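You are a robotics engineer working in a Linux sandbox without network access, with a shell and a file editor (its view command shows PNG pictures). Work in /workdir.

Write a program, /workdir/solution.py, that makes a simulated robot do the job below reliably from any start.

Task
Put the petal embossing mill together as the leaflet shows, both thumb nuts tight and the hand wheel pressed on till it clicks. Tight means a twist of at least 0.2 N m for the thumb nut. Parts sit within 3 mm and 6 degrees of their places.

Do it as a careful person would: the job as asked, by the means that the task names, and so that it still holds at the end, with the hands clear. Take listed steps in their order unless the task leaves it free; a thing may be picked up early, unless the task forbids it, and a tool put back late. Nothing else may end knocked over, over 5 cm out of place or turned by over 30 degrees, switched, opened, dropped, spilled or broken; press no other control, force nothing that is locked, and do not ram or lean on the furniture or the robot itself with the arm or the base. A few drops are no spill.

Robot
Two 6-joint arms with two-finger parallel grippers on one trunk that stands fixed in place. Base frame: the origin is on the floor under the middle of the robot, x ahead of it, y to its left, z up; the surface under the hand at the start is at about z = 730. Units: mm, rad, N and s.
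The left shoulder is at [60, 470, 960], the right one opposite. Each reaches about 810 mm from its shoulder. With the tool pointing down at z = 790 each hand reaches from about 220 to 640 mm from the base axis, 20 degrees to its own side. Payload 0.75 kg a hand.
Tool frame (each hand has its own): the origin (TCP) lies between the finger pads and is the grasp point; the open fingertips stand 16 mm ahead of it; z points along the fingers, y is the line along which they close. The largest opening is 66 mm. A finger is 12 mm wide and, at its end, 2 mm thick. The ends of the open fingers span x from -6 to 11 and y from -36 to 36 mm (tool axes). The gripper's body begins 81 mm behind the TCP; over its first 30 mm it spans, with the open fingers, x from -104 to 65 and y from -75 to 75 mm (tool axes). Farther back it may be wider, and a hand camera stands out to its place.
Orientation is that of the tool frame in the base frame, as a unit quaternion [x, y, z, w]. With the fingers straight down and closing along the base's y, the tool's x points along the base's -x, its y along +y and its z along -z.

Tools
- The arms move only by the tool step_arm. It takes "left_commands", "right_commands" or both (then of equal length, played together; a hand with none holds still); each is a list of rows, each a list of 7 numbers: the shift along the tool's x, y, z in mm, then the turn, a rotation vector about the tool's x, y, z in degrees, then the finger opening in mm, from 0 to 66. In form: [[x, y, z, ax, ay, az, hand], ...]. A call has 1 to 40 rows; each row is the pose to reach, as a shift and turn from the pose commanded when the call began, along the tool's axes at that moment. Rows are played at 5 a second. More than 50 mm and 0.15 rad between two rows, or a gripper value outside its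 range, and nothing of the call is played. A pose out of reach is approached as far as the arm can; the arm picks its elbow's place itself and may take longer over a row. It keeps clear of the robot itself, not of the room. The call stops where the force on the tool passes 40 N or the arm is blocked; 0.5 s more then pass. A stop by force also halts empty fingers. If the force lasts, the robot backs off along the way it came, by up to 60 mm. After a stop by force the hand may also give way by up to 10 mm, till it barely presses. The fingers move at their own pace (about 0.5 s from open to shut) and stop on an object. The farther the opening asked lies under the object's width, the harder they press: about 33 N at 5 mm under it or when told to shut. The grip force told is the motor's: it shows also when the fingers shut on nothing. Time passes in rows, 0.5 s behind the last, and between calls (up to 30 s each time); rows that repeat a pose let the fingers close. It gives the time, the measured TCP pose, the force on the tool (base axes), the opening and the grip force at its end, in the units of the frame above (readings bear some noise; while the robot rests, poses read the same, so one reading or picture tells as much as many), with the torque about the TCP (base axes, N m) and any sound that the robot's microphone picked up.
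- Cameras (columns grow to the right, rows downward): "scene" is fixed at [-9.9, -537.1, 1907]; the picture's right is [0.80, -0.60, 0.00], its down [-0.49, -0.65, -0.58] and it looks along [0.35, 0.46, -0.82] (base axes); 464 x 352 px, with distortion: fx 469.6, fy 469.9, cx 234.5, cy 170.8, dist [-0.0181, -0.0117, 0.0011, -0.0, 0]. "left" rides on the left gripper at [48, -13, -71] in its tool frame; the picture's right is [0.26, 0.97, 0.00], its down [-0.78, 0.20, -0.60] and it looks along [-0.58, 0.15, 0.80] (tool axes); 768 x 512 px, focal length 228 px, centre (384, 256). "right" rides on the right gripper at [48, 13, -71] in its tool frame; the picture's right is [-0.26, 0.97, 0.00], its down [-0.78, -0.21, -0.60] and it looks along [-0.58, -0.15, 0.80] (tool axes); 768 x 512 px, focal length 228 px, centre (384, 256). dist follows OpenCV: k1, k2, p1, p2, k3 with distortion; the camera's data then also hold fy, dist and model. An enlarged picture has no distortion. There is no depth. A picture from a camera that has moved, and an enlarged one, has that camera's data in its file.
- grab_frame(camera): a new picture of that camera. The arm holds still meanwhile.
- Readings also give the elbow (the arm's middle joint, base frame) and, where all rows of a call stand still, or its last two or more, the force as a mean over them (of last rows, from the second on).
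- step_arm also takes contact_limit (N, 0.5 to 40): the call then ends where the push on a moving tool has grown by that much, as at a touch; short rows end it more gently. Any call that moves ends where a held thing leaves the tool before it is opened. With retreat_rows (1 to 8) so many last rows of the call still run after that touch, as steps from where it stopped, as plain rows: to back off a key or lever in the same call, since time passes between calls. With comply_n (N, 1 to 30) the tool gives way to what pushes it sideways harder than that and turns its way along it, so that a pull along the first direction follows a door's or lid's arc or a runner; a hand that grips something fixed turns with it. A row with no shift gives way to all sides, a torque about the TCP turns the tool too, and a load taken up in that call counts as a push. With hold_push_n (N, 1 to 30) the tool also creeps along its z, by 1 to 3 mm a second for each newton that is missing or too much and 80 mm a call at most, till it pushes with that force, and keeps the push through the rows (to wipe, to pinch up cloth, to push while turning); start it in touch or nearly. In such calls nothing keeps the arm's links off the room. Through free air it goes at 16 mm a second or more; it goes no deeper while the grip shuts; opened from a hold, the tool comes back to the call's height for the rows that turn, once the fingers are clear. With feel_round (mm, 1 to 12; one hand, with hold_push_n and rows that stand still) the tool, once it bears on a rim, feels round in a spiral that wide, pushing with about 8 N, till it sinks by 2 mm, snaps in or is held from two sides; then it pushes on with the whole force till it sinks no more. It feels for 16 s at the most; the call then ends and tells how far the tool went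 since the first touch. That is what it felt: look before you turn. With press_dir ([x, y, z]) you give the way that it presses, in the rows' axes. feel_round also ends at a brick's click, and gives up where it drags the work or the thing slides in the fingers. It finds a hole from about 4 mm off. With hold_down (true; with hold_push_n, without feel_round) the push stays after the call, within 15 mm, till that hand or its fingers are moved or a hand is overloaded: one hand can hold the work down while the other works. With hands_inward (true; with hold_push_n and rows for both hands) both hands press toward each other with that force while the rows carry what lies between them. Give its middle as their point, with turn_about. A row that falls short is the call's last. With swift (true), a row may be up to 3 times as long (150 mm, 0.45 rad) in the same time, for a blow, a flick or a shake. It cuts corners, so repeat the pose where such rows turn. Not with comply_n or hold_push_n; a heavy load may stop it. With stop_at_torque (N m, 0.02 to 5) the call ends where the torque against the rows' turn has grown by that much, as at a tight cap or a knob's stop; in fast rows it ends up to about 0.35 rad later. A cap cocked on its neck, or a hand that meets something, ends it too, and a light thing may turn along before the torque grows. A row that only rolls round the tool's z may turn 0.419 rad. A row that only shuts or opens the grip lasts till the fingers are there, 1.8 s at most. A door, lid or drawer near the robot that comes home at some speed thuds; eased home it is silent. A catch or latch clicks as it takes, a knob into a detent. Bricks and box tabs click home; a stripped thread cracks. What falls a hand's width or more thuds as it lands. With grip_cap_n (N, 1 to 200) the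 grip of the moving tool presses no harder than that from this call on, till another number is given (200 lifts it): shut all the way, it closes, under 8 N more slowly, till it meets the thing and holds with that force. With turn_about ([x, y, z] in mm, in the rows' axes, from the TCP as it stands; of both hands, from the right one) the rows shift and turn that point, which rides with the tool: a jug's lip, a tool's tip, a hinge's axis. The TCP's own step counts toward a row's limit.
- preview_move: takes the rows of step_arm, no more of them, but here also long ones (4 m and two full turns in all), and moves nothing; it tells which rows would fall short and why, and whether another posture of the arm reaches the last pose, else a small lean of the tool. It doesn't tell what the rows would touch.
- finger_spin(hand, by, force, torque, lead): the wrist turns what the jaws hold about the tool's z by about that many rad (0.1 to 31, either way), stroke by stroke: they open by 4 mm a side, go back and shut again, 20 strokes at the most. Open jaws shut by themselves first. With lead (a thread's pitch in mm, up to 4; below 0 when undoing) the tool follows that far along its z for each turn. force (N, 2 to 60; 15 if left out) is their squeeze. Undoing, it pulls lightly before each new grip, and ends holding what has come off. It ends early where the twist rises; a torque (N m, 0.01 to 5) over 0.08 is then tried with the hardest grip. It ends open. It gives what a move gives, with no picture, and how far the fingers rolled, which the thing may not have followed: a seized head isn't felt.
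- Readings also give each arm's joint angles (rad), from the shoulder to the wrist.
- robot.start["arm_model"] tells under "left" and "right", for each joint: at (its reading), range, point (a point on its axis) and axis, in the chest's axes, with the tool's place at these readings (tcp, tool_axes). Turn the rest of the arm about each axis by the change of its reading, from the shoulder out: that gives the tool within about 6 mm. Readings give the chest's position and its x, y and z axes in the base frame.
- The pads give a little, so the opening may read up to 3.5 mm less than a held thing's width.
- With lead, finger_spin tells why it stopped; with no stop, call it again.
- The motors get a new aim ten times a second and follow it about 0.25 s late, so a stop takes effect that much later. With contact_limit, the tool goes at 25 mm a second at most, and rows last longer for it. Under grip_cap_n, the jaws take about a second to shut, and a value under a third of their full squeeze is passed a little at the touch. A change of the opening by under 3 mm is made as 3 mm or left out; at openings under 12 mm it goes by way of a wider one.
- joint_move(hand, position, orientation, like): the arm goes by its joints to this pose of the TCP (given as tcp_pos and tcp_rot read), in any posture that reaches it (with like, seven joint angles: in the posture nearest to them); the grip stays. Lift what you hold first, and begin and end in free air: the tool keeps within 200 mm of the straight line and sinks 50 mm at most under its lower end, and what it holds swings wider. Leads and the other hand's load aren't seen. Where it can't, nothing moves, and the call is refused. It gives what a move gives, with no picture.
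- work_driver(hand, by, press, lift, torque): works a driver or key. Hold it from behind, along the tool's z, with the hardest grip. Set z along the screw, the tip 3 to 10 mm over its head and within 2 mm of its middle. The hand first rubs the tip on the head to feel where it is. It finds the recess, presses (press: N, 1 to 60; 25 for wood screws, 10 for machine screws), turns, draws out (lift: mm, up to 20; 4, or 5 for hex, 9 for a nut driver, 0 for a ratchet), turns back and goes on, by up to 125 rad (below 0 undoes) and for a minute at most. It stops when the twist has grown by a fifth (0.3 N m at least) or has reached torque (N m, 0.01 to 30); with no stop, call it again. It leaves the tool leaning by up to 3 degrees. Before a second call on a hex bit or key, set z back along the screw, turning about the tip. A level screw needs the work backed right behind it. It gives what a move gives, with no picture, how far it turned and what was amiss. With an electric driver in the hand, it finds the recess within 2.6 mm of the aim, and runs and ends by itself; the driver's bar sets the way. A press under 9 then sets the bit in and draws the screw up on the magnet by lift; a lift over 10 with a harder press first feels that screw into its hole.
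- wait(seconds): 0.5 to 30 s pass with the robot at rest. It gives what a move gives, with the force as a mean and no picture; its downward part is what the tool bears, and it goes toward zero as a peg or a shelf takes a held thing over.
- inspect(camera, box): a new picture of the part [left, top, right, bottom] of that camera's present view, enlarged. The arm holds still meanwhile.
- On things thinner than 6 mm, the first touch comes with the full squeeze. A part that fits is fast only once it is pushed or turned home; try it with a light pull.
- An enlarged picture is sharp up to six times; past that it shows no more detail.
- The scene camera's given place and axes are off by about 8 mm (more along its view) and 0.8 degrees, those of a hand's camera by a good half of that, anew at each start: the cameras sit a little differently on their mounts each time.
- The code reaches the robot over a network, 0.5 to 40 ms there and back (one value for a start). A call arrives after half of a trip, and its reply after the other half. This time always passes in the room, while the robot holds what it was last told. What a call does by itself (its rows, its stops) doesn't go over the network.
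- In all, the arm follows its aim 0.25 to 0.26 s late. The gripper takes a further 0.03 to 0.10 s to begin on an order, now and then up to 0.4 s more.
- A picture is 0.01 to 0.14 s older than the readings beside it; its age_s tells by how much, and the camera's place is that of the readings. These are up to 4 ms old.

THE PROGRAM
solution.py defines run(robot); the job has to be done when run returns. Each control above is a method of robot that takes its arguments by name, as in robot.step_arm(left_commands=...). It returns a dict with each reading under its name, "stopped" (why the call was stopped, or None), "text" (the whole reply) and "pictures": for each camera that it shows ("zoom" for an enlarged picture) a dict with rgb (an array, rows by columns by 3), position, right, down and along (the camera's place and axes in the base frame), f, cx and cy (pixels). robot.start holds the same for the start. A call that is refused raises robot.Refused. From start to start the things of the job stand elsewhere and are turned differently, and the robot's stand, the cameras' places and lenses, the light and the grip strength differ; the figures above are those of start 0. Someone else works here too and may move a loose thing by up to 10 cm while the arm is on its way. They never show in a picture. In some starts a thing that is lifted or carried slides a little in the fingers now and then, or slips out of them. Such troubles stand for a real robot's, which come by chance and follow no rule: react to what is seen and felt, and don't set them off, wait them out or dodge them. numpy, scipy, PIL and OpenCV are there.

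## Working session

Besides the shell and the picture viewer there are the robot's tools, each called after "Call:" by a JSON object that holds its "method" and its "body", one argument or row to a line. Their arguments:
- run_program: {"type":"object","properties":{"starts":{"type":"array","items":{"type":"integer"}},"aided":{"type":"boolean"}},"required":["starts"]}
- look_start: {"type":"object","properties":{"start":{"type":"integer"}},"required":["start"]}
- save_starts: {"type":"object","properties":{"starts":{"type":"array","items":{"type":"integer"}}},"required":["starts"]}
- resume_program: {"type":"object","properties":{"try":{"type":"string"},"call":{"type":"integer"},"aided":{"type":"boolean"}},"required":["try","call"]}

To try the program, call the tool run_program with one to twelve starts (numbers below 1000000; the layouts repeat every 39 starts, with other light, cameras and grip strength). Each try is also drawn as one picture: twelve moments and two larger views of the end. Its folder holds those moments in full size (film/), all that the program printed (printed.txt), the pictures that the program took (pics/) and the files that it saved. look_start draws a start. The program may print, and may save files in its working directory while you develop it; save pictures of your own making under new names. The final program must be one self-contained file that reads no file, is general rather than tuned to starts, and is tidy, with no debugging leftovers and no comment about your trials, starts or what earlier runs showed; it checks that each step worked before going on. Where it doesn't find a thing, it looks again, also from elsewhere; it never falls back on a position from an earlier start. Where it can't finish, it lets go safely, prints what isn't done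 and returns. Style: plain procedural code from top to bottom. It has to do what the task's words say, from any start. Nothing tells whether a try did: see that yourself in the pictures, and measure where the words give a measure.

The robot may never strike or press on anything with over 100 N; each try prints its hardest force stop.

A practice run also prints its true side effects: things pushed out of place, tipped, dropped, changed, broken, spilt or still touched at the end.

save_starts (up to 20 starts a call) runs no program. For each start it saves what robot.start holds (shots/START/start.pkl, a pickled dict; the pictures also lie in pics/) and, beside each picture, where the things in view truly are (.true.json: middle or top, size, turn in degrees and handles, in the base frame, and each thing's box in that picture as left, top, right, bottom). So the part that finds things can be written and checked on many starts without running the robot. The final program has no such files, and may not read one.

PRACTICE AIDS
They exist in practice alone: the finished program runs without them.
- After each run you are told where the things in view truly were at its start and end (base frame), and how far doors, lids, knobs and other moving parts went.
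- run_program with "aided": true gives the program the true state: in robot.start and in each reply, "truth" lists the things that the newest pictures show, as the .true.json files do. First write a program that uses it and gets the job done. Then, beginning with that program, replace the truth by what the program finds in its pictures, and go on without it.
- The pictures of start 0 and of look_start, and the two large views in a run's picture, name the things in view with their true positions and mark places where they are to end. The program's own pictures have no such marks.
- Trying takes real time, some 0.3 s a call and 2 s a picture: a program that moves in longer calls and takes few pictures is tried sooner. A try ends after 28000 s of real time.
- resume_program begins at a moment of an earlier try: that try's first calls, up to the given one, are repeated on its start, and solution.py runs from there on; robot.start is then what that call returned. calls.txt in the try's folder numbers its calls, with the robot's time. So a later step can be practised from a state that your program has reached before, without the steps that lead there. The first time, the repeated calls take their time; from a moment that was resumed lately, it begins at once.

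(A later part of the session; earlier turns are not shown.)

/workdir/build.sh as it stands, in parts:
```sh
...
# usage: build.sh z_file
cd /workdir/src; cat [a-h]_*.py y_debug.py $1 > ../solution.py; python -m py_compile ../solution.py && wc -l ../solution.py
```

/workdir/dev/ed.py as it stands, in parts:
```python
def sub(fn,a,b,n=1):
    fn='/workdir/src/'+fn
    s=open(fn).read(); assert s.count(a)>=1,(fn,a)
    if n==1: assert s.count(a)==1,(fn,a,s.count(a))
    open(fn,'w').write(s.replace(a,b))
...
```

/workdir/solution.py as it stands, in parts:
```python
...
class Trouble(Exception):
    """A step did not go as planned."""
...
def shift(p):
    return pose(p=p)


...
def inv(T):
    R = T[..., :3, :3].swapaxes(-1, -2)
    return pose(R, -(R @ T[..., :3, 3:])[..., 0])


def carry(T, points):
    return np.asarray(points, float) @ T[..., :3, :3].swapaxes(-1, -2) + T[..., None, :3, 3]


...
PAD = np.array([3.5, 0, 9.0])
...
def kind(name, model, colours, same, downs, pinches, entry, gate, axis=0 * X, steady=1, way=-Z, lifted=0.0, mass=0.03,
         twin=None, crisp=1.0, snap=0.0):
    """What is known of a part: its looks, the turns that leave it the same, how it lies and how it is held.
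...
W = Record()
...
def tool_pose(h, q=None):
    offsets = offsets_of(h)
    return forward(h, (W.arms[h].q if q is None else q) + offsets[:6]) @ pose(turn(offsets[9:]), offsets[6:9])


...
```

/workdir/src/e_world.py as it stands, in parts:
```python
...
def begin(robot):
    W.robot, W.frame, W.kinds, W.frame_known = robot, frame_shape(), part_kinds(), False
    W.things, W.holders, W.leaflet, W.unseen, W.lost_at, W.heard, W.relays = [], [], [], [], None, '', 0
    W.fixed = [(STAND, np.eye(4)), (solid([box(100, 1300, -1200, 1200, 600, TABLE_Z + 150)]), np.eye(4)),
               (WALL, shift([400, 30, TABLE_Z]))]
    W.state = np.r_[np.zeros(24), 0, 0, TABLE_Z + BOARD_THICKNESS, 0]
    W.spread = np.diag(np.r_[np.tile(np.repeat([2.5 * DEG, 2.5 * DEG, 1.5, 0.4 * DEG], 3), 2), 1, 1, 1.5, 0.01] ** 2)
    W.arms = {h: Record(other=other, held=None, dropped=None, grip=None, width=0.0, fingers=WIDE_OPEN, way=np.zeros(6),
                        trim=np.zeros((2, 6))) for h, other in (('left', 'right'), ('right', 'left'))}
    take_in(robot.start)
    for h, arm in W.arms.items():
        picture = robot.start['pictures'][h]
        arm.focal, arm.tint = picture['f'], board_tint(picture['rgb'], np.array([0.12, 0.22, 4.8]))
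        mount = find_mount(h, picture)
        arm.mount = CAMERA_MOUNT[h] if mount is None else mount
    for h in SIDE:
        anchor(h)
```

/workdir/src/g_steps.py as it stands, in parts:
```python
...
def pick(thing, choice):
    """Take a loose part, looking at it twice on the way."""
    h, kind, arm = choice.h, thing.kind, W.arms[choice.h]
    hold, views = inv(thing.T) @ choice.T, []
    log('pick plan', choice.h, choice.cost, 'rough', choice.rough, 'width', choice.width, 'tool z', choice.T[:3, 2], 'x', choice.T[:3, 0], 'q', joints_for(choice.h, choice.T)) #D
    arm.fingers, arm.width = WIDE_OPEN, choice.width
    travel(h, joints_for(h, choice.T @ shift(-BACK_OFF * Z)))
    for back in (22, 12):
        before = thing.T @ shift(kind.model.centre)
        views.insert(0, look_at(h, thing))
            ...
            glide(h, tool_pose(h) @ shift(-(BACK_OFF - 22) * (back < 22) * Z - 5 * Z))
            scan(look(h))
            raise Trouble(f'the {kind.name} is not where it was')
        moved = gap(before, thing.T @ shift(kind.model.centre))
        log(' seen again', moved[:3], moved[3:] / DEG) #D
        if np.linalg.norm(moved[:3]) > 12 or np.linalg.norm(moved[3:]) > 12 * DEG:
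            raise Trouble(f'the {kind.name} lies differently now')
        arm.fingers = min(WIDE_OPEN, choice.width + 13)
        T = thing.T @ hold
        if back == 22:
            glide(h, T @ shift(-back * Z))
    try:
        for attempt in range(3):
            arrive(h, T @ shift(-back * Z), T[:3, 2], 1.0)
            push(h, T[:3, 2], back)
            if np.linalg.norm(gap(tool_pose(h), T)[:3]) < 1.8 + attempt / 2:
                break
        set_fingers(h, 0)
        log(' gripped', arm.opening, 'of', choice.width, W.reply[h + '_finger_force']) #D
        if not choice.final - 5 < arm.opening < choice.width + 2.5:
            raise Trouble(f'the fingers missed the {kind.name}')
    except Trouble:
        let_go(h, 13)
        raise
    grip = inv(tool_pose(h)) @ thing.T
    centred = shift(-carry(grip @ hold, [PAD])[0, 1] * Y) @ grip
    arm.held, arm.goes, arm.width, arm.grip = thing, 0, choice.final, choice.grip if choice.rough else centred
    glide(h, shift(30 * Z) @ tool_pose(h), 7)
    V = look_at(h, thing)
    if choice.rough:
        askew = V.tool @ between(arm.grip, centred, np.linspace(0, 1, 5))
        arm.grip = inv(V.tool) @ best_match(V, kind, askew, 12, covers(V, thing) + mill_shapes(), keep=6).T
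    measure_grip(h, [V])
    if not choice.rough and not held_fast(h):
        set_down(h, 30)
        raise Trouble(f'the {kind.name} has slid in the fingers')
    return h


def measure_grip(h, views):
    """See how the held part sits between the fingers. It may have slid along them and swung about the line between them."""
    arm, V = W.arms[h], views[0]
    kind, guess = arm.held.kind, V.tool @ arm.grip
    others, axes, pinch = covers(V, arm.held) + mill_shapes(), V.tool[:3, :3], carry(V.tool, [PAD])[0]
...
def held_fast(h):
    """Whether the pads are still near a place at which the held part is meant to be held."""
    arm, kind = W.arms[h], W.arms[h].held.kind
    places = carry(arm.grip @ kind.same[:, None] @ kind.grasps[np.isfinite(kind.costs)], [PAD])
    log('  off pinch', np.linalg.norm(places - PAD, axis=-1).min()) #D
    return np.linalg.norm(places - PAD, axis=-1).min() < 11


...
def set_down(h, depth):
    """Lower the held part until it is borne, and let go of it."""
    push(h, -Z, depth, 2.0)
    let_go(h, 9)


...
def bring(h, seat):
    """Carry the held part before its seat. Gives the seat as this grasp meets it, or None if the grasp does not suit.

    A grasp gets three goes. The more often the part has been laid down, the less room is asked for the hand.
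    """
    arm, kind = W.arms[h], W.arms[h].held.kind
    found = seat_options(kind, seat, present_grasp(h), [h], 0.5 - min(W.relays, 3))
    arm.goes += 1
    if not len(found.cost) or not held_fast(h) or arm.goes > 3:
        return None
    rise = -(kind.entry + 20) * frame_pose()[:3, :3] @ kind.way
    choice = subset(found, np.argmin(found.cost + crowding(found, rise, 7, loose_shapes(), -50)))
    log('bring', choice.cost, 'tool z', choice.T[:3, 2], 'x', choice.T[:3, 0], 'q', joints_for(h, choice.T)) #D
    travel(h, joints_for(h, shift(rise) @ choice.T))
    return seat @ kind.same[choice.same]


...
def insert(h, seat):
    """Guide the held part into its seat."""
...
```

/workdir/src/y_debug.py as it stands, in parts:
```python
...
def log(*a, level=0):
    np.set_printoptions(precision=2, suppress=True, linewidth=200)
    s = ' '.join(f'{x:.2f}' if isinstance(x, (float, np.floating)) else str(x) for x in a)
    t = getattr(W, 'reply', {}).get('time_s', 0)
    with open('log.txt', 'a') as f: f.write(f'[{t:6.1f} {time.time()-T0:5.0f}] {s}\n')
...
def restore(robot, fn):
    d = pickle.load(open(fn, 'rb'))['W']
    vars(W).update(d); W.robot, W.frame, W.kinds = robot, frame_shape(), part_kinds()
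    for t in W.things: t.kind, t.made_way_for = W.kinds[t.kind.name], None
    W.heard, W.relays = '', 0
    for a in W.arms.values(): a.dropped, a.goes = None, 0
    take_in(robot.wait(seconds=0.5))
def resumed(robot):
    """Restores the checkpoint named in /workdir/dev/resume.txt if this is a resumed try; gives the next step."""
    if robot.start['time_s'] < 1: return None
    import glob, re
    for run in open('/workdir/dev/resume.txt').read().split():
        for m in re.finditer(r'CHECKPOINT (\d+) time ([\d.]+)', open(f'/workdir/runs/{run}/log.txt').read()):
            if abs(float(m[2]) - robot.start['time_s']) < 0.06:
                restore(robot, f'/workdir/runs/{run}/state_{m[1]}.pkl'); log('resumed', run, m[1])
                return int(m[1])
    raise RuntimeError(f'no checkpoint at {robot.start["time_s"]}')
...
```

```bash
cd /workdir; cat > /tmp/e2.py <<'EOF'
import sys; sys.path.insert(0,'/workdir/dev')
from ed import *
sub('g_steps.py','0.5 - min(W.relays, 3))','0.5 - min(W.relays, 6) / 2)')
sub('g_steps.py','''    """Take a loose part, looking at it twice on the way."""''','''    """Take a loose part, looking at it twice on the way. The hand learns by how much it tends to grip too deep."""''')
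sub('g_steps.py','        T = thing.T @ hold\n','        T = thing.T @ hold @ shift(-arm.too_deep * Z)\n')
sub('g_steps.py','''    grip = inv(tool_pose(h)) @ thing.T
''','''    grip = shift(-arm.too_deep * Z) @ inv(tool_pose(h)) @ thing.T
''')
sub('g_steps.py','''    measure_grip(h, [V])
    if not choice.rough and not held_fast(h):
        set_down(h, 30)
        raise Trouble(f'the {kind.name} has slid in the fingers')
    return h
''','''    measure_grip(h, [V])
    if choice.rough:
        return h
    if not held_fast(h):
        set_down(h, 30)
        raise Trouble(f'the {kind.name} has slid in the fingers')
    deeper = carry(centred @ hold, [PAD])[0, 2] - carry(arm.grip @ hold, [PAD])[0, 2]
    arm.too_deep = np.clip(arm.too_deep + 0.4 * np.clip(deeper, -2, 2), -0.5, 3)
    log('  too deep', h, deeper, arm.too_deep) #D
    return h
''')
sub('e_world.py','''                        trim=np.zeros((2, 6))) for h, other''','''                        trim=np.zeros((2, 6)), too_deep=0.0) for h, other''')
sub('y_debug.py','a.dropped, a.goes = None, 0','a.dropped, a.goes, a.too_deep = None, 0, getattr(a, "too_deep", 0.0)')
EOF
python3 /tmp/e2.py; ./build.sh z_test2.py; sed -n '/^def pick/,/^def measure_grip/p' solution.py | tail -32; sed -n '/^def gap/,/^def /p' solution.py | head
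```

```text
2270 ../solution.py
            arrive(h, T @ shift(-back * Z), T[:3, 2], 1.0)
            push(h, T[:3, 2], back)
            if np.linalg.norm(gap(tool_pose(h), T)[:3]) < 1.8 + attempt / 2:
                break
        set_fingers(h, 0)
        log(' gripped', arm.opening, 'of', choice.width, W.reply[h + '_finger_force']) #D
        if not choice.final - 5 < arm.opening < choice.width + 2.5:
            raise Trouble(f'the fingers missed the {kind.name}')
    except Trouble:
        let_go(h, 13)
        raise
    grip = shift(-arm.too_deep * Z) @ inv(tool_pose(h)) @ thing.T
    centred = shift(-carry(grip @ hold, [PAD])[0, 1] * Y) @ grip
    arm.held, arm.goes, arm.width, arm.grip = thing, 0, choice.final, choice.grip if choice.rough else centred
    glide(h, shift(30 * Z) @ tool_pose(h), 7)
    V = look_at(h, thing)
    if choice.rough:
        askew = V.tool @ between(arm.grip, centred, np.linspace(0, 1, 5))
        arm.grip = inv(V.tool) @ best_match(V, kind, askew, 12, covers(V, thing) + mill_shapes(), keep=6).T
    measure_grip(h, [V])
    if choice.rough:
        return h
    if not held_fast(h):
        set_down(h, 30)
        raise Trouble(f'the {kind.name} has slid in the fingers')
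    deeper = carry(centred @ hold, [PAD])[0, 2] - carry(arm.grip @ hold, [PAD])[0, 2]
    arm.too_deep = np.clip(arm.too_deep + 0.4 * np.clip(deeper, -2, 2), -0.5, 3)
    log('  too deep', h, deeper, arm.too_deep) #D
    return h


def measure_grip(h, views):
def gap(A, B):
    """The shift and turn that lead from pose A to pose B, in the axes they are given in."""
    return np.r_[B[:3, 3] - A[:3, 3], rotvec(B[:3, :3] @ A[:3, :3].T)]


def between(A, B, s):
```

Call:
{"method": "run_program", "body": {
  "starts": [236,239,251,254,255,256,258,260,261,265,267,269]
}}

```text
start 236: the program ran to its end; ended at 1203 s after 751 calls; force stops 0; side effects: none; picture: runs/043_start236/film.png
truly, at the start (base frame, mm): rubber roller middle [290.0, 311.0, 763.0], turned 138.0 degrees; brass vein roller middle [290.0, -260.0, 763.0], turned 178.0 degrees; bearing block middle [572.0, 13.0, 744.0], turned -97.0 degrees; pressure block middle [505.0, -7.0, 747.0], turned -61.0 degrees; bearing block middle [465.0, -366.0, 755.0], turned 74.0 degrees; pressure block middle [224.0, -100.0, 747.0], turned 75.0 degrees; bridge plate middle [470.0, 300.0, 753.0], turned -90.0 degrees; feed table middle [497.0, -200.0, 761.0], turned -56.0 degrees; thumb nut middle [356.0, 200.0, 746.0], turned 78.0 degrees; thumb nut middle [499.0, -53.0, 746.0], turned 109.0 degrees; hand wheel middle [450.0, -306.0, 773.0], turned 90.0 degrees; mill frame middle [396.0, 30.0, 806.0], turned -90.0 degrees; purple craft board middle [380.0, 30.0, 751.0], turned -90.0 degrees; embossing mill leaflet middle [707.0, 79.0, 863.0], turned -99.0 degrees
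truly, at the end (base frame, mm): rubber roller middle [408.0, 23.0, 797.0], turned 1.0 degrees; brass vein roller middle [407.0, 33.0, 833.0], turned 2.0 degrees; bearing block middle [406.0, 94.0, 822.0], turned -89.0 degrees; pressure block middle [406.0, 94.0, 846.0], turned 91.0 degrees; bearing block middle [409.0, -30.0, 822.0], turned -88.0 degrees; pressure block middle [409.0, -29.0, 846.0], turned -89.0 degrees; bridge plate middle [408.0, 31.0, 859.0], turned -88.0 degrees; feed table middle [352.0, 31.0, 801.0], turned -88.0 degrees; thumb nut middle [425.0, 95.0, 870.0], turned 14.0 degrees; thumb nut middle [390.0, -30.0, 870.0], turned 35.0 degrees; hand wheel middle [410.0, -59.0, 797.0], turned 1.0 degrees; teal painting shirt middle [472.0, -729.0, 762.0], its own corners (two of the hem, then the upper outer ends) [[551.0, -724.0, 731.0], [479.0, -733.0, 731.0], [423.0, -631.0, 731.0], [527.0, -806.0, 731.0]], the middle of its top edge [388.0, -707.0, 735.0], 20% lying open
DONE

start 239: the program ran to its end; ended at 1295 s after 820 calls; force stops 0; side effects: none; picture: runs/043_start239/film.png
truly, at the start (base frame, mm): rubber roller middle [340.0, 310.0, 763.0], turned 136.0 degrees; brass vein roller middle [340.0, -260.0, 763.0], turned 176.0 degrees; bearing block middle [481.0, 141.0, 755.0], turned 158.0 degrees; pressure block middle [382.0, 178.0, 747.0], turned -36.0 degrees; bearing block middle [469.0, -352.0, 755.0], turned -41.0 degrees; pressure block middle [554.0, 29.0, 747.0], turned 45.0 degrees; bridge plate middle [520.0, 300.0, 753.0], turned -90.0 degrees; feed table middle [530.0, -123.0, 761.0], turned -107.0 degrees; thumb nut middle [529.0, 192.0, 746.0], turned 54.0 degrees; thumb nut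 middle [401.0, -338.0, 746.0], turned -80.0 degrees; hand wheel middle [500.0, -306.0, 773.0], turned 90.0 degrees; mill frame middle [446.0, 30.0, 806.0], turned -90.0 degrees; purple craft board middle [430.0, 30.0, 751.0], turned -90.0 degrees
truly, at the end (base frame, mm): rubber roller middle [462.0, 21.0, 797.0], turned 0.0 degrees; brass vein roller middle [463.0, 31.0, 833.0], turned 0.0 degrees; bearing block middle [463.0, 93.0, 822.0], turned -90.0 degrees; bearing block middle [463.0, -31.0, 822.0], turned -90.0 degrees; pressure block middle [463.0, -31.0, 846.0], turned 90.0 degrees; bridge plate middle [463.0, 29.0, 859.0], turned 90.0 degrees; feed table middle [407.0, 31.0, 801.0], turned -90.0 degrees; thumb nut middle [482.0, 92.0, 870.0], turned 1.0 degrees; thumb nut middle [443.0, -32.0, 870.0], turned -128.0 degrees; hand wheel middle [462.0, -61.0, 797.0], turned 0.0 degrees; teal painting shirt middle [522.0, -729.0, 762.0], its own corners (two of the hem, then the upper outer ends) [[601.0, -725.0, 731.0], [529.0, -733.0, 731.0], [473.0, -631.0, 731.0], [577.0, -806.0, 731.0]], the middle of its top edge [438.0, -707.0, 735.0], 20% lying open
DONE

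start 251: the program ran to its end; ended at 1066 s after 738 calls; force stops 0; side effects: none; picture: runs/043_start251/film.png
truly, at the start (base frame, mm): rubber roller middle [340.0, 310.0, 763.0], turned 100.0 degrees; brass vein roller middle [340.0, -260.0, 763.0], turned -156.0 degrees; bearing block middle [347.0, 118.0, 755.0], turned -11.0 degrees; pressure block middle [388.0, 152.0, 747.0], turned 40.0 degrees; bearing block middle [375.0, -85.0, 755.0], turned 142.0 degrees; pressure block middle [273.0, -137.0, 747.0], turned -7.0 degrees; bridge plate middle [520.0, 300.0, 753.0], turned -90.0 degrees; feed table middle [289.0, 54.0, 761.0], turned -102.0 degrees; thumb nut middle [418.0, 264.0, 746.0], turned 103.0 degrees; thumb nut middle [286.0, -73.0, 746.0], turned 50.0 degrees; hand wheel middle [500.0, -306.0, 773.0], turned 90.0 degrees; mill frame middle [446.0, 30.0, 806.0], turned -90.0 degrees; purple craft board middle [430.0, 30.0, 751.0], turned -90.0 degrees; embossing mill leaflet middle [741.0, -41.0, 863.0], turned -93.0 degrees
truly, at the end (base frame, mm): rubber roller middle [464.0, 21.0, 797.0], turned 1.0 degrees; brass vein roller middle [464.0, 30.0, 833.0], turned 1.0 degrees; bearing block middle [463.0, 92.0, 822.0], turned -89.0 degrees; pressure block middle [463.0, 92.0, 846.0], turned 91.0 degrees; bearing block middle [465.0, -32.0, 822.0], turned 91.0 degrees; bridge plate middle [464.0, 29.0, 859.0], turned -89.0 degrees; feed table middle [408.0, 28.0, 801.0], turned -89.0 degrees; thumb nut middle [481.0, 92.0, 870.0], turned 59.0 degrees; thumb nut middle [446.0, -32.0, 870.0], turned 173.0 degrees; hand wheel middle [465.0, -61.0, 797.0], turned 1.0 degrees; teal painting shirt middle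 [522.0, -729.0, 762.0], its own corners (two of the hem, then the upper outer ends) [[601.0, -725.0, 731.0], [529.0, -733.0, 731.0], [473.0, -631.0, 731.0], [577.0, -806.0, 731.0]], the middle of its top edge [438.0, -707.0, 735.0], 20% lying open
DONE

start 254: the program ran to its end; ended at 1160 s after 746 calls; force stops 0; side effects: none; picture: runs/043_start254/film.png
truly, at the start (base frame, mm): rubber roller middle [340.0, 311.0, 763.0], turned 117.0 degrees; brass vein roller middle [340.0, -260.0, 763.0], turned 175.0 degrees; bearing block middle [443.0, 219.0, 755.0], turned 78.0 degrees; pressure block middle [347.0, 164.0, 747.0], turned -143.0 degrees; bearing block middle [500.0, 182.0, 755.0], turned -14.0 degrees; pressure block middle [415.0, -361.0, 747.0], turned -177.0 degrees; bridge plate middle [520.0, 300.0, 753.0], turned -90.0 degrees; feed table middle [550.0, -155.0, 761.0], turned 16.0 degrees; thumb nut middle [291.0, 30.0, 746.0], turned -71.0 degrees; thumb nut middle [265.0, -112.0, 746.0], turned -17.0 degrees; hand wheel middle [500.0, -306.0, 773.0], turned 90.0 degrees; mill frame middle [446.0, 30.0, 806.0], turned -90.0 degrees; purple craft board middle [430.0, 30.0, 751.0], turned -90.0 degrees; embossing mill leaflet middle [756.0, 22.0, 863.0], turned -92.0 degrees
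truly, at the end (base frame, mm): rubber roller middle [463.0, 22.0, 797.0], turned 0.0 degrees; brass vein roller middle [464.0, 31.0, 833.0], turned 0.0 degrees; bearing block middle [463.0, 92.0, 822.0], turned 90.0 degrees; bearing block middle [463.0, -31.0, 822.0], turned 90.0 degrees; bridge plate middle [462.0, 29.0, 859.0], turned 90.0 degrees; feed table middle [407.0, 31.0, 801.0], turned -90.0 degrees; thumb nut middle [482.0, 92.0, 870.0], turned -97.0 degrees; thumb nut middle [444.0, -32.0, 870.0], turned 138.0 degrees; hand wheel middle [462.0, -61.0, 797.0], turned 0.0 degrees; teal painting shirt middle [522.0, -729.0, 762.0], its own corners (two of the hem, then the upper outer ends) [[601.0, -724.0, 731.0], [529.0, -733.0, 731.0], [473.0, -631.0, 731.0], [577.0, -806.0, 731.0]], the middle of its top edge [438.0, -707.0, 735.0], 20% lying open
DONE

start 255: the program ran to its end; ended at 1219 s after 795 calls; force stops 0; side effects: none; picture: runs/043_start255/film.png
truly, at the start (base frame, mm): rubber roller middle [340.0, 410.0, 763.0], turned 120.0 degrees; brass vein roller middle [340.0, -160.0, 763.0], turned 169.0 degrees; bearing block middle [499.0, 20.0, 755.0], turned -157.0 degrees; pressure block middle [283.0, 132.0, 747.0], turned -142.0 degrees; bearing block middle [393.0, -108.0, 755.0], turned 93.0 degrees; pressure block middle [337.0, 157.0, 747.0], turned 64.0 degrees; bridge plate middle [520.0, 400.0, 753.0], turned -90.0 degrees; feed table middle [579.0, -129.0, 761.0], turned -90.0 degrees; thumb nut middle [335.0, 51.0, 746.0], turned -178.0 degrees; thumb nut middle [287.0, 17.0, 746.0], turned 103.0 degrees; hand wheel middle [500.0, -206.0, 773.0], turned 90.0 degrees; mill frame middle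 [446.0, 130.0, 806.0], turned -90.0 degrees; purple craft board middle [430.0, 130.0, 751.0], turned -90.0 degrees
truly, at the end (base frame, mm): rubber roller middle [460.0, 121.0, 797.0], turned 1.0 degrees; brass vein roller middle [460.0, 129.0, 833.0], turned -179.0 degrees; bearing block middle [459.0, 192.0, 822.0], turned -89.0 degrees; pressure block middle [461.0, 68.0, 846.0], turned 91.0 degrees; bearing block middle [461.0, 68.0, 822.0], turned -89.0 degrees; pressure block middle [458.0, 192.0, 846.0], turned -89.0 degrees; bridge plate middle [459.0, 130.0, 859.0], turned -89.0 degrees; feed table middle [404.0, 128.0, 801.0], turned 91.0 degrees; thumb nut middle [477.0, 192.0, 870.0], turned -177.0 degrees; thumb nut middle [442.0, 68.0, 870.0], turned 88.0 degrees; hand wheel middle [461.0, 39.0, 797.0], turned 1.0 degrees; teal painting shirt middle [522.0, -629.0, 762.0], its own corners (two of the hem, then the upper outer ends) [[601.0, -625.0, 731.0], [529.0, -633.0, 731.0], [473.0, -531.0, 731.0], [577.0, -706.0, 731.0]], the middle of its top edge [438.0, -607.0, 735.0], 20% lying open; mill frame middle [446.0, 130.0, 806.0], turned -89.0 degrees; purple craft board middle [430.0, 130.0, 751.0], turned -90.0 degrees
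DONE

start 256: the program ran to its end; ended at 1156 s after 758 calls; force stops 0; side effects: none; picture: runs/043_start256/film.png
truly, at the start (base frame, mm): rubber roller middle [340.0, 310.0, 763.0], turned 125.0 degrees; brass vein roller middle [340.0, -260.0, 763.0], turned -177.0 degrees; bearing block middle [392.0, 338.0, 755.0], turned -3.0 degrees; pressure block middle [609.0, 251.0, 744.0], turned -144.0 degrees; bearing block middle [361.0, -362.0, 755.0], turned -33.0 degrees; pressure block middle [273.0, -44.0, 747.0], turned -19.0 degrees; bridge plate middle [520.0, 300.0, 753.0], turned -90.0 degrees; feed table middle [529.0, -223.0, 761.0], turned -134.0 degrees; thumb nut middle [428.0, 253.0, 746.0], turned -24.0 degrees; thumb nut middle [292.0, 141.0, 746.0], turned -51.0 degrees; hand wheel middle [500.0, -306.0, 773.0], turned 90.0 degrees; mill frame middle [446.0, 30.0, 806.0], turned -90.0 degrees; purple craft board middle [430.0, 30.0, 751.0], turned -90.0 degrees; embossing mill leaflet middle [721.0, -51.0, 863.0], turned -92.0 degrees
truly, at the end (base frame, mm): rubber roller middle [459.0, 18.0, 797.0], turned -2.0 degrees; brass vein roller middle [458.0, 27.0, 833.0], turned -2.0 degrees; bearing block middle [461.0, 89.0, 822.0], turned 88.0 degrees; bearing block middle [457.0, -35.0, 822.0], turned -92.0 degrees; bridge plate middle [458.0, 26.0, 859.0], turned 88.0 degrees; feed table middle [403.0, 28.0, 801.0], turned -92.0 degrees; thumb nut middle [480.0, 88.0, 870.0], turned -78.0 degrees; thumb nut middle [439.0, -34.0, 870.0], turned 133.0 degrees; hand wheel middle [456.0, -64.0, 797.0], turned -1.0 degrees; teal painting shirt middle [522.0, -729.0, 762.0], its own corners (two of the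 hem, then the upper outer ends) [[601.0, -725.0, 731.0], [529.0, -733.0, 731.0], [473.0, -631.0, 731.0], [577.0, -806.0, 731.0]], the middle of its top edge [438.0, -707.0, 735.0], 20% lying open
DONE

start 258: the program ran to its end; ended at 1220 s after 804 calls; force stops 0; side effects: none; picture: runs/043_start258/film.png
truly, at the start (base frame, mm): rubber roller middle [340.0, 410.0, 763.0], turned 117.0 degrees; brass vein roller middle [340.0, -160.0, 763.0], turned 168.0 degrees; bearing block middle [262.0, 41.0, 755.0], turned 122.0 degrees; pressure block middle [249.0, 436.0, 743.0], turned 80.0 degrees; bearing block middle [507.0, -19.0, 755.0], turned 130.0 degrees; pressure block middle [616.0, -218.0, 739.0], turned -122.0 degrees; bridge plate middle [520.0, 400.0, 753.0], turned -90.0 degrees; feed table middle [272.0, -213.0, 761.0], turned -162.0 degrees; thumb nut middle [582.0, 144.0, 746.0], turned -150.0 degrees; thumb nut middle [370.0, -18.0, 746.0], turned 132.0 degrees; hand wheel middle [500.0, -206.0, 773.0], turned 90.0 degrees; mill frame middle [446.0, 130.0, 806.0], turned -90.0 degrees; purple craft board middle [430.0, 130.0, 751.0], turned -90.0 degrees
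truly, at the end (base frame, mm): rubber roller middle [459.0, 121.0, 797.0], turned 0.0 degrees; brass vein roller middle [460.0, 129.0, 833.0], turned 0.0 degrees; bearing block middle [460.0, 192.0, 822.0], turned -90.0 degrees; pressure block middle [460.0, 192.0, 846.0], turned -90.0 degrees; bearing block middle [460.0, 68.0, 822.0], turned -90.0 degrees; pressure block middle [460.0, 68.0, 846.0], turned 90.0 degrees; bridge plate middle [460.0, 130.0, 859.0], turned -90.0 degrees; feed table middle [404.0, 130.0, 801.0], turned -91.0 degrees; thumb nut middle [479.0, 192.0, 870.0], turned 132.0 degrees; thumb nut middle [440.0, 68.0, 870.0], turned 119.0 degrees; hand wheel middle [459.0, 39.0, 797.0], turned 0.0 degrees; teal painting shirt middle [522.0, -629.0, 762.0], its own corners (two of the hem, then the upper outer ends) [[601.0, -625.0, 731.0], [529.0, -633.0, 731.0], [473.0, -531.0, 731.0], [577.0, -706.0, 731.0]], the middle of its top edge [438.0, -607.0, 735.0], 20% lying open; mill frame middle [446.0, 130.0, 806.0], turned -90.0 degrees; purple craft board middle [430.0, 130.0, 751.0], turned -90.0 degrees
DONE

start 260: the program ran to its end; ended at 1151 s after 765 calls; force stops 0; side effects: none; picture: runs/043_start260/film.png
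truly, at the start (base frame, mm): rubber roller middle [340.0, 310.0, 763.0], turned 123.0 degrees; brass vein roller middle [340.0, -260.0, 763.0], turned -176.0 degrees; bearing block middle [516.0, -116.0, 755.0], turned -117.0 degrees; pressure block middle [360.0, 174.0, 747.0], turned 13.0 degrees; bearing block middle [373.0, -115.0, 755.0], turned 177.0 degrees; pressure block middle [597.0, -161.0, 747.0], turned 34.0 degrees; bridge plate middle [520.0, 300.0, 753.0], turned -90.0 degrees; feed table middle [311.0, 78.0, 761.0], turned -10.0 degrees; thumb nut middle [283.0, 216.0, 746.0], turned 150.0 degrees; thumb nut middle [595.0, -98.0, 746.0], turned 122.0 degrees; hand wheel middle [500.0, -306.0, 773.0], turned 90.0 degrees; mill frame middle [446.0, 30.0, 806.0], turned -90.0 degrees; purple craft board middle [430.0, 30.0, 751.0], turned -90.0 degrees
truly, at the end (base frame, mm): rubber roller middle [463.0, 20.0, 797.0], turned -1.0 degrees; brass vein roller middle [464.0, 30.0, 833.0], turned -1.0 degrees; bearing block middle [465.0, 91.0, 822.0], turned -91.0 degrees; pressure block middle [465.0, 91.0, 846.0], turned -91.0 degrees; bearing block middle [462.0, -33.0, 822.0], turned 89.0 degrees; pressure block middle [462.0, -32.0, 846.0], turned 89.0 degrees; bridge plate middle [463.0, 28.0, 859.0], turned -91.0 degrees; feed table middle [407.0, 30.0, 801.0], turned 89.0 degrees; thumb nut middle [483.0, 91.0, 870.0], turned 119.0 degrees; thumb nut middle [443.0, -33.0, 870.0], turned 103.0 degrees; hand wheel middle [461.0, -62.0, 797.0], turned 179.0 degrees; teal painting shirt middle [522.0, -729.0, 762.0], its own corners (two of the hem, then the upper outer ends) [[601.0, -725.0, 731.0], [529.0, -733.0, 731.0], [473.0, -631.0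, 731.0], [577.0, -806.0, 731.0]], the middle of its top edge [438.0, -707.0, 735.0], 20% lying open
DONE

start 261: the program ran to its end; ended at 1031 s after 613 calls; force stops 0; side effects: mill nut1 is still touched; picture: runs/043_start261/film.png
truly, at the start (base frame, mm): rubber roller middle [290.0, 360.0, 763.0], turned 137.0 degrees; brass vein roller middle [290.0, -210.0, 763.0], turned -179.0 degrees; bearing block middle [386.0, 391.0, 755.0], turned 25.0 degrees; pressure block middle [288.0, -12.0, 747.0], turned -147.0 degrees; bearing block middle [497.0, 166.0, 755.0], turned -29.0 degrees; pressure block middle [530.0, -212.0, 747.0], turned 135.0 degrees; bridge plate middle [470.0, 350.0, 753.0], turned -90.0 degrees; feed table middle [394.0, -154.0, 761.0], turned -73.0 degrees; thumb nut middle [505.0, 230.0, 746.0], turned -67.0 degrees; thumb nut middle [196.0, -20.0, 742.0], turned -91.0 degrees; hand wheel middle [450.0, -256.0, 773.0], turned 90.0 degrees; mill frame middle [396.0, 80.0, 806.0], turned -90.0 degrees; purple craft board middle [380.0, 80.0, 751.0], turned -90.0 degrees; embossing mill leaflet middle [698.0, 102.0, 863.0], turned -83.0 degrees
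truly, at the end (base frame, mm): bridge plate middle [410.0, 83.0, 859.0], turned -88.0 degrees; feed table middle [394.0, -154.0, 761.0], turned -73.0 degrees; thumb nut middle [428.0, 145.0, 870.0], turned -119.0 degrees; thumb nut middle [193.0, -12.0, 811.0], turned 19.0 degrees; hand wheel middle [450.0, -256.0, 773.0], turned 90.0 degrees; purple craft board middle [380.0, 80.0, 751.0], turned -90.0 degrees; mill frame middle [397.0, 83.0, 806.0], turned -88.0 degrees; teal painting shirt middle [472.0, -679.0, 762.0], its own corners (two of the hem, then the upper outer ends) [[551.0, -675.0, 731.0], [479.0, -683.0, 731.0], [423.0, -581.0, 731.0], [527.0, -756.0, 731.0]], the middle of its top edge [388.0, -657.0, 735.0], 20% lying open
GAVE UP the left arm cannot move so: row 6 steps farther than a row can; nothing moved

start 265: the program ran to its end; ended at 1220 s after 765 calls; force stops 0; side effects: none; picture: runs/043_start265/film.png
truly, at the start (base frame, mm): rubber roller middle [290.0, 360.0, 763.0], turned 131.0 degrees; brass vein roller middle [290.0, -210.0, 763.0], turned -177.0 degrees; bearing block middle [494.0, 152.0, 755.0], turned 86.0 degrees; pressure block middle [460.0, 243.0, 747.0], turned -76.0 degrees; bearing block middle [363.0, 187.0, 755.0], turned 64.0 degrees; pressure block middle [256.0, -107.0, 747.0], turned 165.0 degrees; bridge plate middle [470.0, 350.0, 753.0], turned -90.0 degrees; feed table middle [466.0, -100.0, 761.0], turned -170.0 degrees; thumb nut middle [379.0, 346.0, 746.0], turned 22.0 degrees; thumb nut middle [293.0, 0.0, 746.0], turned 143.0 degrees; hand wheel middle [450.0, -256.0, 773.0], turned 90.0 degrees; mill frame middle [396.0, 80.0, 806.0], turned -90.0 degrees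; purple craft board middle [380.0, 80.0, 751.0], turned -90.0 degrees; embossing mill leaflet middle [687.0, -6.0, 863.0], turned -97.0 degrees
truly, at the end (base frame, mm): rubber roller middle [410.0, 73.0, 797.0], turned 1.0 degrees; brass vein roller middle [410.0, 81.0, 833.0], turned 1.0 degrees; bearing block middle [412.0, 19.0, 822.0], turned 91.0 degrees; bearing block middle [409.0, 143.0, 822.0], turned 91.0 degrees; bridge plate middle [411.0, 81.0, 859.0], turned -89.0 degrees; feed table middle [354.0, 81.0, 801.0], turned 91.0 degrees; thumb nut middle [428.0, 144.0, 870.0], turned -36.0 degrees; thumb nut middle [392.0, 19.0, 870.0], turned 119.0 degrees; hand wheel middle [412.0, -10.0, 797.0], turned 1.0 degrees; teal painting shirt middle [472.0, -679.0, 762.0], its own corners (two of the hem, then the upper outer ends) [[551.0, -675.0, 731.0], [479.0, -683.0, 731.0], [423.0, -581.0, 731.0], [527.0, -756.0, 731.0]], the middle of its top edge [388.0, -657.0, 735.0], 20% lying open; mill frame middle [396.0, 81.0, 806.0], turned -89.0 degrees
DONE

start 267: the program ran to its end; ended at 1236 s after 818 calls; force stops 0; side effects: none; picture: runs/043_start267/film.png
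truly, at the start (base frame, mm): rubber roller middle [340.0, 311.0, 763.0], turned 127.0 degrees; brass vein roller middle [340.0, -260.0, 763.0], turned -176.0 degrees; bearing block middle [411.0, 343.0, 755.0], turned -158.0 degrees; pressure block middle [582.0, 55.0, 747.0], turned -132.0 degrees; bearing block middle [284.0, 44.0, 755.0], turned 179.0 degrees; pressure block middle [570.0, -292.0, 747.0], turned 113.0 degrees; bridge plate middle [520.0, 300.0, 753.0], turned -90.0 degrees; feed table middle [566.0, -11.0, 761.0], turned 11.0 degrees; thumb nut middle [308.0, -55.0, 746.0], turned 80.0 degrees; thumb nut middle [347.0, 166.0, 746.0], turned 56.0 degrees; hand wheel middle [500.0, -306.0, 773.0], turned 90.0 degrees; mill frame middle [446.0, 30.0, 806.0], turned -90.0 degrees; purple craft board middle [430.0, 30.0, 751.0], turned -90.0 degrees; embossing mill leaflet middle [730.0, 164.0, 863.0], turned -92.0 degrees
truly, at the end (base frame, mm): rubber roller middle [461.0, 22.0, 797.0], turned 1.0 degrees; brass vein roller middle [460.0, 30.0, 833.0], turned 3.0 degrees; bearing block middle [460.0, 93.0, 822.0], turned -89.0 degrees; pressure block middle [460.0, 93.0, 846.0], turned -90.0 degrees; bearing block middle [462.0, -31.0, 822.0], turned 91.0 degrees; pressure block middle [462.0, -31.0, 846.0], turned 91.0 degrees; bridge plate middle [460.0, 30.0, 859.0], turned 90.0 degrees; feed table middle [405.0, 30.0, 801.0], turned 90.0 degrees; thumb nut middle [443.0, -31.0, 870.0], turned -119.0 degrees; thumb nut middle [479.0, 93.0, 870.0], turned 32.0 degrees; hand wheel middle [462.0, -60.0, 797.0], turned 1.0 degrees; teal painting shirt middle [522.0, -729.0, 762.0], its own corners (two of the hem, then the upper outer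 ends) [[601.0, -724.0, 731.0], [529.0, -733.0, 731.0], [473.0, -631.0, 731.0], [577.0, -806.0, 731.0]], the middle of its top edge [438.0, -707.0, 735.0], 20% lying open
DONE

start 269: the program ran to its end; ended at 1210 s after 772 calls; force stops 0; side effects: none; picture: runs/043_start269/film.png
truly, at the start (base frame, mm): rubber roller middle [290.0, 360.0, 763.0], turned 137.0 degrees; brass vein roller middle [290.0, -210.0, 763.0], turned -177.0 degrees; bearing block middle [547.0, 138.0, 755.0], turned 82.0 degrees; pressure block middle [520.0, 43.0, 747.0], turned 54.0 degrees; bearing block middle [545.0, -211.0, 755.0], turned -29.0 degrees; pressure block middle [236.0, 117.0, 747.0], turned 164.0 degrees; bridge plate middle [470.0, 350.0, 753.0], turned -90.0 degrees; feed table middle [449.0, -46.0, 761.0], turned -179.0 degrees; thumb nut middle [454.0, 242.0, 746.0], turned -174.0 degrees; thumb nut middle [297.0, 208.0, 746.0], turned 40.0 degrees; hand wheel middle [450.0, -256.0, 773.0], turned 90.0 degrees; mill frame middle [396.0, 80.0, 806.0], turned -90.0 degrees; purple craft board middle [380.0, 80.0, 751.0], turned -90.0 degrees; embossing mill leaflet middle [712.0, 136.0, 863.0], turned -86.0 degrees
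truly, at the end (base frame, mm): rubber roller middle [410.0, 73.0, 797.0], turned 130.0 degrees; brass vein roller middle [409.0, 82.0, 833.0], turned 0.0 degrees; bearing block middle [409.0, 144.0, 822.0], turned 90.0 degrees; bearing block middle [410.0, 20.0, 822.0], turned -90.0 degrees; bridge plate middle [410.0, 82.0, 859.0], turned -90.0 degrees; feed table middle [354.0, 81.0, 801.0], turned 89.0 degrees; thumb nut middle [429.0, 144.0, 870.0], turned 151.0 degrees; thumb nut middle [391.0, 20.0, 870.0], turned 7.0 degrees; hand wheel middle [410.0, -10.0, 797.0], turned 180.0 degrees; teal painting shirt middle [472.0, -679.0, 762.0], its own corners (two of the hem, then the upper outer ends) [[551.0, -675.0, 731.0], [479.0, -683.0, 731.0], [423.0, -581.0, 731.0], [527.0, -756.0, 731.0]], the middle of its top edge [388.0, -657.0, 735.0], 20% lying open; mill frame middle [396.0, 82.0, 806.0], turned -90.0 degrees
DONE
```

```bash
cd /workdir; L=runs/043_start261/log.txt; n=$(grep -n "CHECKPOINT 8" $L | cut -d: -f1); tail -n +$n $L | grep -v -E "show |settle" | cut -c1-230 | head -70; tail -30 runs/043_start261/calls.txt | cut -c1-200
```

```text
[ 800.7  1353] CHECKPOINT 8 time 800.70
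[ 800.7  1353] ===== 8 thumb nut
[ 800.7  1355] direct thumb nut None seat [0.06 0.14]
[ 800.7  1356] pick plan right 6.23 rough False width 26.40 tool z [-0.38  0.1  -0.92] x [ 0.92  0.02 -0.38] q [ 1.1   0.78  1.5   0.53  1.02 -2.3 ]
[ 816.5  1373]  seen again [ 1.8  -3.9  -0.33] [-0.01  0.06 -0.1 ]
[ 818.1  1376]  seen again [-0.46  0.21 -0.77] [ 0.01 -0.57  0.04]
[ 819.9  1378]    arrive [ 0.16 -0.    0.1 ] [ 0.17  0.18 -0.14]
[ 820.6  1379]    advance [-2.24  0.6  -5.53] miss [0.17 0.49 0.13] [0.27 0.1  0.06] force [2.  4.7 4.9]
[ 821.3  1380]    advance [-2.24  0.6  -5.53] miss [0.35 0.46 0.62] [0.31 0.01 0.09] force [1.9 2.9 4.9]
[ 822.4  1382]  gripped 24.30 of 26.40 32.90
[ 824.4  1384] stopped stopped in row 5 (right hand): the held thing left the tool; the commanded pose is now the measured one [3.3 5.3 0.4] [-0.21  0.16  0.13] [ 1.1   0.71  1.52  0.51  1.06 -2.27]
[ 825.1  1385] TROUBLE the right arm was stopped: stopped in row 5 (right hand): the held thing left the tool; the commanded pose is now the measured one
[ 830.2  1394] found thumb nut [195.45 -14.12 743.72] up [-0.99 -0.1   0.  ] yaw 141.31
[ 830.2  1394] direct thumb nut None seat [0.06 0.14]
[ 830.2  1405] rough 3.46
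[ 830.2  1405] pick plan left 3.46 rough True width 28.00 tool z [-0.5  -0.06 -0.86] x [ 0.83  0.25 -0.5 ] q [ 1.1   0.95  1.2   0.53  1.27 -2.  ]
[ 861.0  1435]  seen again [ 0.07  1.53 -0.38] [ 0.11 -0.1   0.2 ]
[ 862.7  1438]  seen again [-0.35 -0.11 -0.4 ] [ 0.12 -0.11 -0.05]
[ 864.4  1441]    arrive [ 0.41  0.09 -0.21] [-0.17 -0.13  0.07]
[ 865.2  1441]    advance [-2.99 -0.35 -5.19] miss [ 1.   -0.51  0.31] [-0.28 -0.17  0.05] force [ 2.  -3.4  3.5]
[ 865.9  1442]    advance [-2.99 -0.35 -5.19] miss [ 0.52 -0.88  1.15] [-0.44 -0.29  0.07] force [-0.2  0.7  3.3]
[ 867.0  1444]  gripped 14.40 of 28.00 33.20
[ 871.1  1449] TROUBLE the fingers missed the thumb nut
[ 871.1  1451] direct thumb nut None seat [0.06 0.14]
[ 871.1  1461] rough 3.59
[ 871.1  1461] pick plan left 3.59 rough True width 28.00 tool z [-0.5   0.02 -0.86] x [ 0.85  0.17 -0.5 ] q [ 1.12  1.    1.09  0.48  1.38 -2.04]
[ 885.2  1476] found thumb nut [193.44 -12.15 742.96] up [-1.  -0.1  0. ] yaw -164.77
[ 885.2  1476] TROUBLE the thumb nut is not where it was
[ 885.2  1478] direct thumb nut None seat [0.06 0.14]
[ 885.2  1487] rough 5.45
[ 910.2  1521] pick plan right 5.48 rough True width 28.00 tool z [-0.61  0.34 -0.72] x [ 0.65 -0.31 -0.69] q [ 0.96  0.83  1.58  0.98  1.07 -2.3 ]
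[ 924.8  1535]  seen again [ 1.7  -0.05 -1.08] [0.27 0.05 0.29]
[ 926.5  1538]  seen again [-0.38  0.16 -0.25] [-0.05 -0.01  0.2 ]
[ 928.1  1540]    arrive [0.75 0.15 0.1 ] [ 0.22 -0.45 -0.31]
[ 928.8  1540]    advance [-3.66  2.04 -4.3 ] miss [-0.38  0.47  0.42] [ 0.38 -0.35 -0.34] force [ -6.9 -11.3   6.3]
[ 929.5  1541]    advance [-3.66  2.04 -4.3 ] miss [ 0.12 -0.44 -0.34] [ 0.39 -0.4  -0.28] force [ -6.3 -11.    7. ]
[ 930.6  1543]  gripped 14.80 of 28.00 33.30
[ 934.1  1548] TROUBLE the fingers missed the thumb nut
[ 934.1  1549] direct thumb nut None seat [0.06 0.14]
[ 934.1  1558] rough 5.47
[ 949.1  1573] TROUBLE there is no way to take the thumb nut
[ 952.4  1580] found thumb nut [193.73 -11.95 743.71] up [-1.  -0.1  0. ] yaw 156.06
[ 952.4  1580] direct thumb nut None seat [0.06 0.14]
[ 952.4  1590] rough 4.58
[ 952.4  1590] pick plan left 4.58 rough True width 28.00 tool z [-0.69 -0.19 -0.7 ] x [ 0.63  0.32 -0.71] q [ 1.01  1.    1.23  0.79  1.33 -2.09]
[ 982.7  1621]  seen again [ 0.31  1.84 -0.95] [ 0.11 -0.04  0.42]
[ 984.4  1624]  seen again [0.08 0.07 0.11] [ 0.02 -0.02  0.05]
[ 986.1  1626]    arrive [ 0.16 -0.06 -0.9 ] [0.14 0.04 0.28]
[ 986.9  1627]    advance [-4.1  -1.19 -4.21] miss [ 0.56 -1.21  1.53] [-0.14 -0.17  0.26] force [-0.2  0.1  4.4]
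[ 987.6  1628]    advance [-4.1  -1.19 -4.21] miss [1.13 0.17 0.09] [-0.06 -0.17  0.29] force [ 1.  -1.2  4. ]
[ 988.7  1629]  gripped 22.80 of 28.00 33.30
[ 990.4  1633]  grip 0.81 True [ 0.02 -0.01 -0.05] [-0.02  0.05 -0.12] opening 22.80
[ 990.4  1635] relay plan 9.09 [358.64 365.02 752.35] up [-1.  -0.1  0. ]
[ 993.8  1643]  grip 0.83 True [-0.04  0.02  0.09] [-0.15 -0.02 -0.12] opening 22.80
[ 993.8  1643] TROUBLE the left arm cannot move so: row 6 steps farther than a row can; nothing moved
[ 995.0  1645] back out [30.  0.  0.] [   1.89    5.24   26.65  270.66 1735.41 3494.95 4106.44 3494.95 1735.41  270.66   26.65    5.24   12.63   27.12  265.67 1293.52 1836.46 1293.52  265.67   27.12  231.09]
[ 995.0  1648] relay plan 12.09 [358.64 365.02 752.35] up [-1.  -0.1  0. ]
[ 995.0  1653] TROUBLE the left arm cannot move so: row 6 steps farther than a row can; nothing moved
[ 999.6  1654] back out [30.  0.  0.] [   3.71    8.26   34.28  311.9  1837.82 3605.82 4221.02 3605.82 1837.82  311.9    34.28    8.26   17.56   34.81  300.36 1322.62 1827.87 1322.62  300.36   34.81  256.74]
[ 999.6  1659] relay plan 15.11 [358.64 365.02 752.35] up [-1.  -0.1  0. ]
[ 999.6  1665] TROUBLE the left arm cannot move so: row 6 steps farther than a row can; nothing moved
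[1005.2  1667] back out [30.  0.  0.] [   4.08    8.87   35.61  318.83 1848.73 3605.01 4221.31 3605.01 1848.73  318.83   35.61    8.87   18.43   36.16  302.55 1281.38 1744.21 1281.38  302.55   36.16  253.25]
[1005.2  1671] relay plan 18.11 [358.64 365.02 752.35] up [-1.  -0.1  0. ]
[1005.2  1678] TROUBLE the left arm cannot move so: row 6 steps farther than a row can; nothing moved
[1010.6  1679] back out [30.  0.  0.] [   4.52    9.63   37.14  326.03 1866.93 3615.94 4229.65 3615.94 1866.93  326.03   37.14    9.63   19.44   37.74  305.86 1251.63 1682.   1251.63  305.86   37.74  250.89]
[1010.6  1683] relay plan 21.11 [358.64 365.02 752.35] up [-1.  -0.1  0. ]
[1010.6  1690] TROUBLE the left arm cannot move so: row 6 steps farther than a row can; nothing moved
[1016.1  1691] back out [30.  0.  0.] [   3.36    7.66   32.96  304.65 1805.01 3529.82 4136.58 3529.82 1805.01  304.65   32.96    7.66   16.66   33.46  284.06 1175.63 1580.64 1175.63  284.06   33.46  228.79]
[1016.1  1696] relay plan 24.45 [358.64 365.02 752.35] up [-1.  -0.1  0. ]
[1016.1  1703] TROUBLE the left arm cannot move so: row 6 steps farther than a row can; nothing moved
559 949.1 s step_arm
560 949.1 s inspect
561 952.4 s step_arm
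562 952.4 s grab_frame
563 952.5 s inspect
564 970.8 s step_arm
565 973.1 s step_arm
566 981.8 s step_arm
567 982.7 s step_arm
568 982.7 s inspect
569 984.4 s step_arm
570 984.4 s inspect
571 985.4 s joint_move
572 986.1 s joint_move
573 986.9 s joint_move
574 987.6 s joint_move
575 988.7 s step_arm
576 990.4 s step_arm
577 990.4 s inspect
578 993.8 s step_arm
579 993.8 s grab_frame
580 993.9 s inspect
581 995.0 s wait
582 999.6 s wait
583 1005.2 s wait
584 1010.6 s wait
585 1016.1 s wait
586 1021.8 s wait
587 1029.8 s wait
588 1031.3 s step_arm
```

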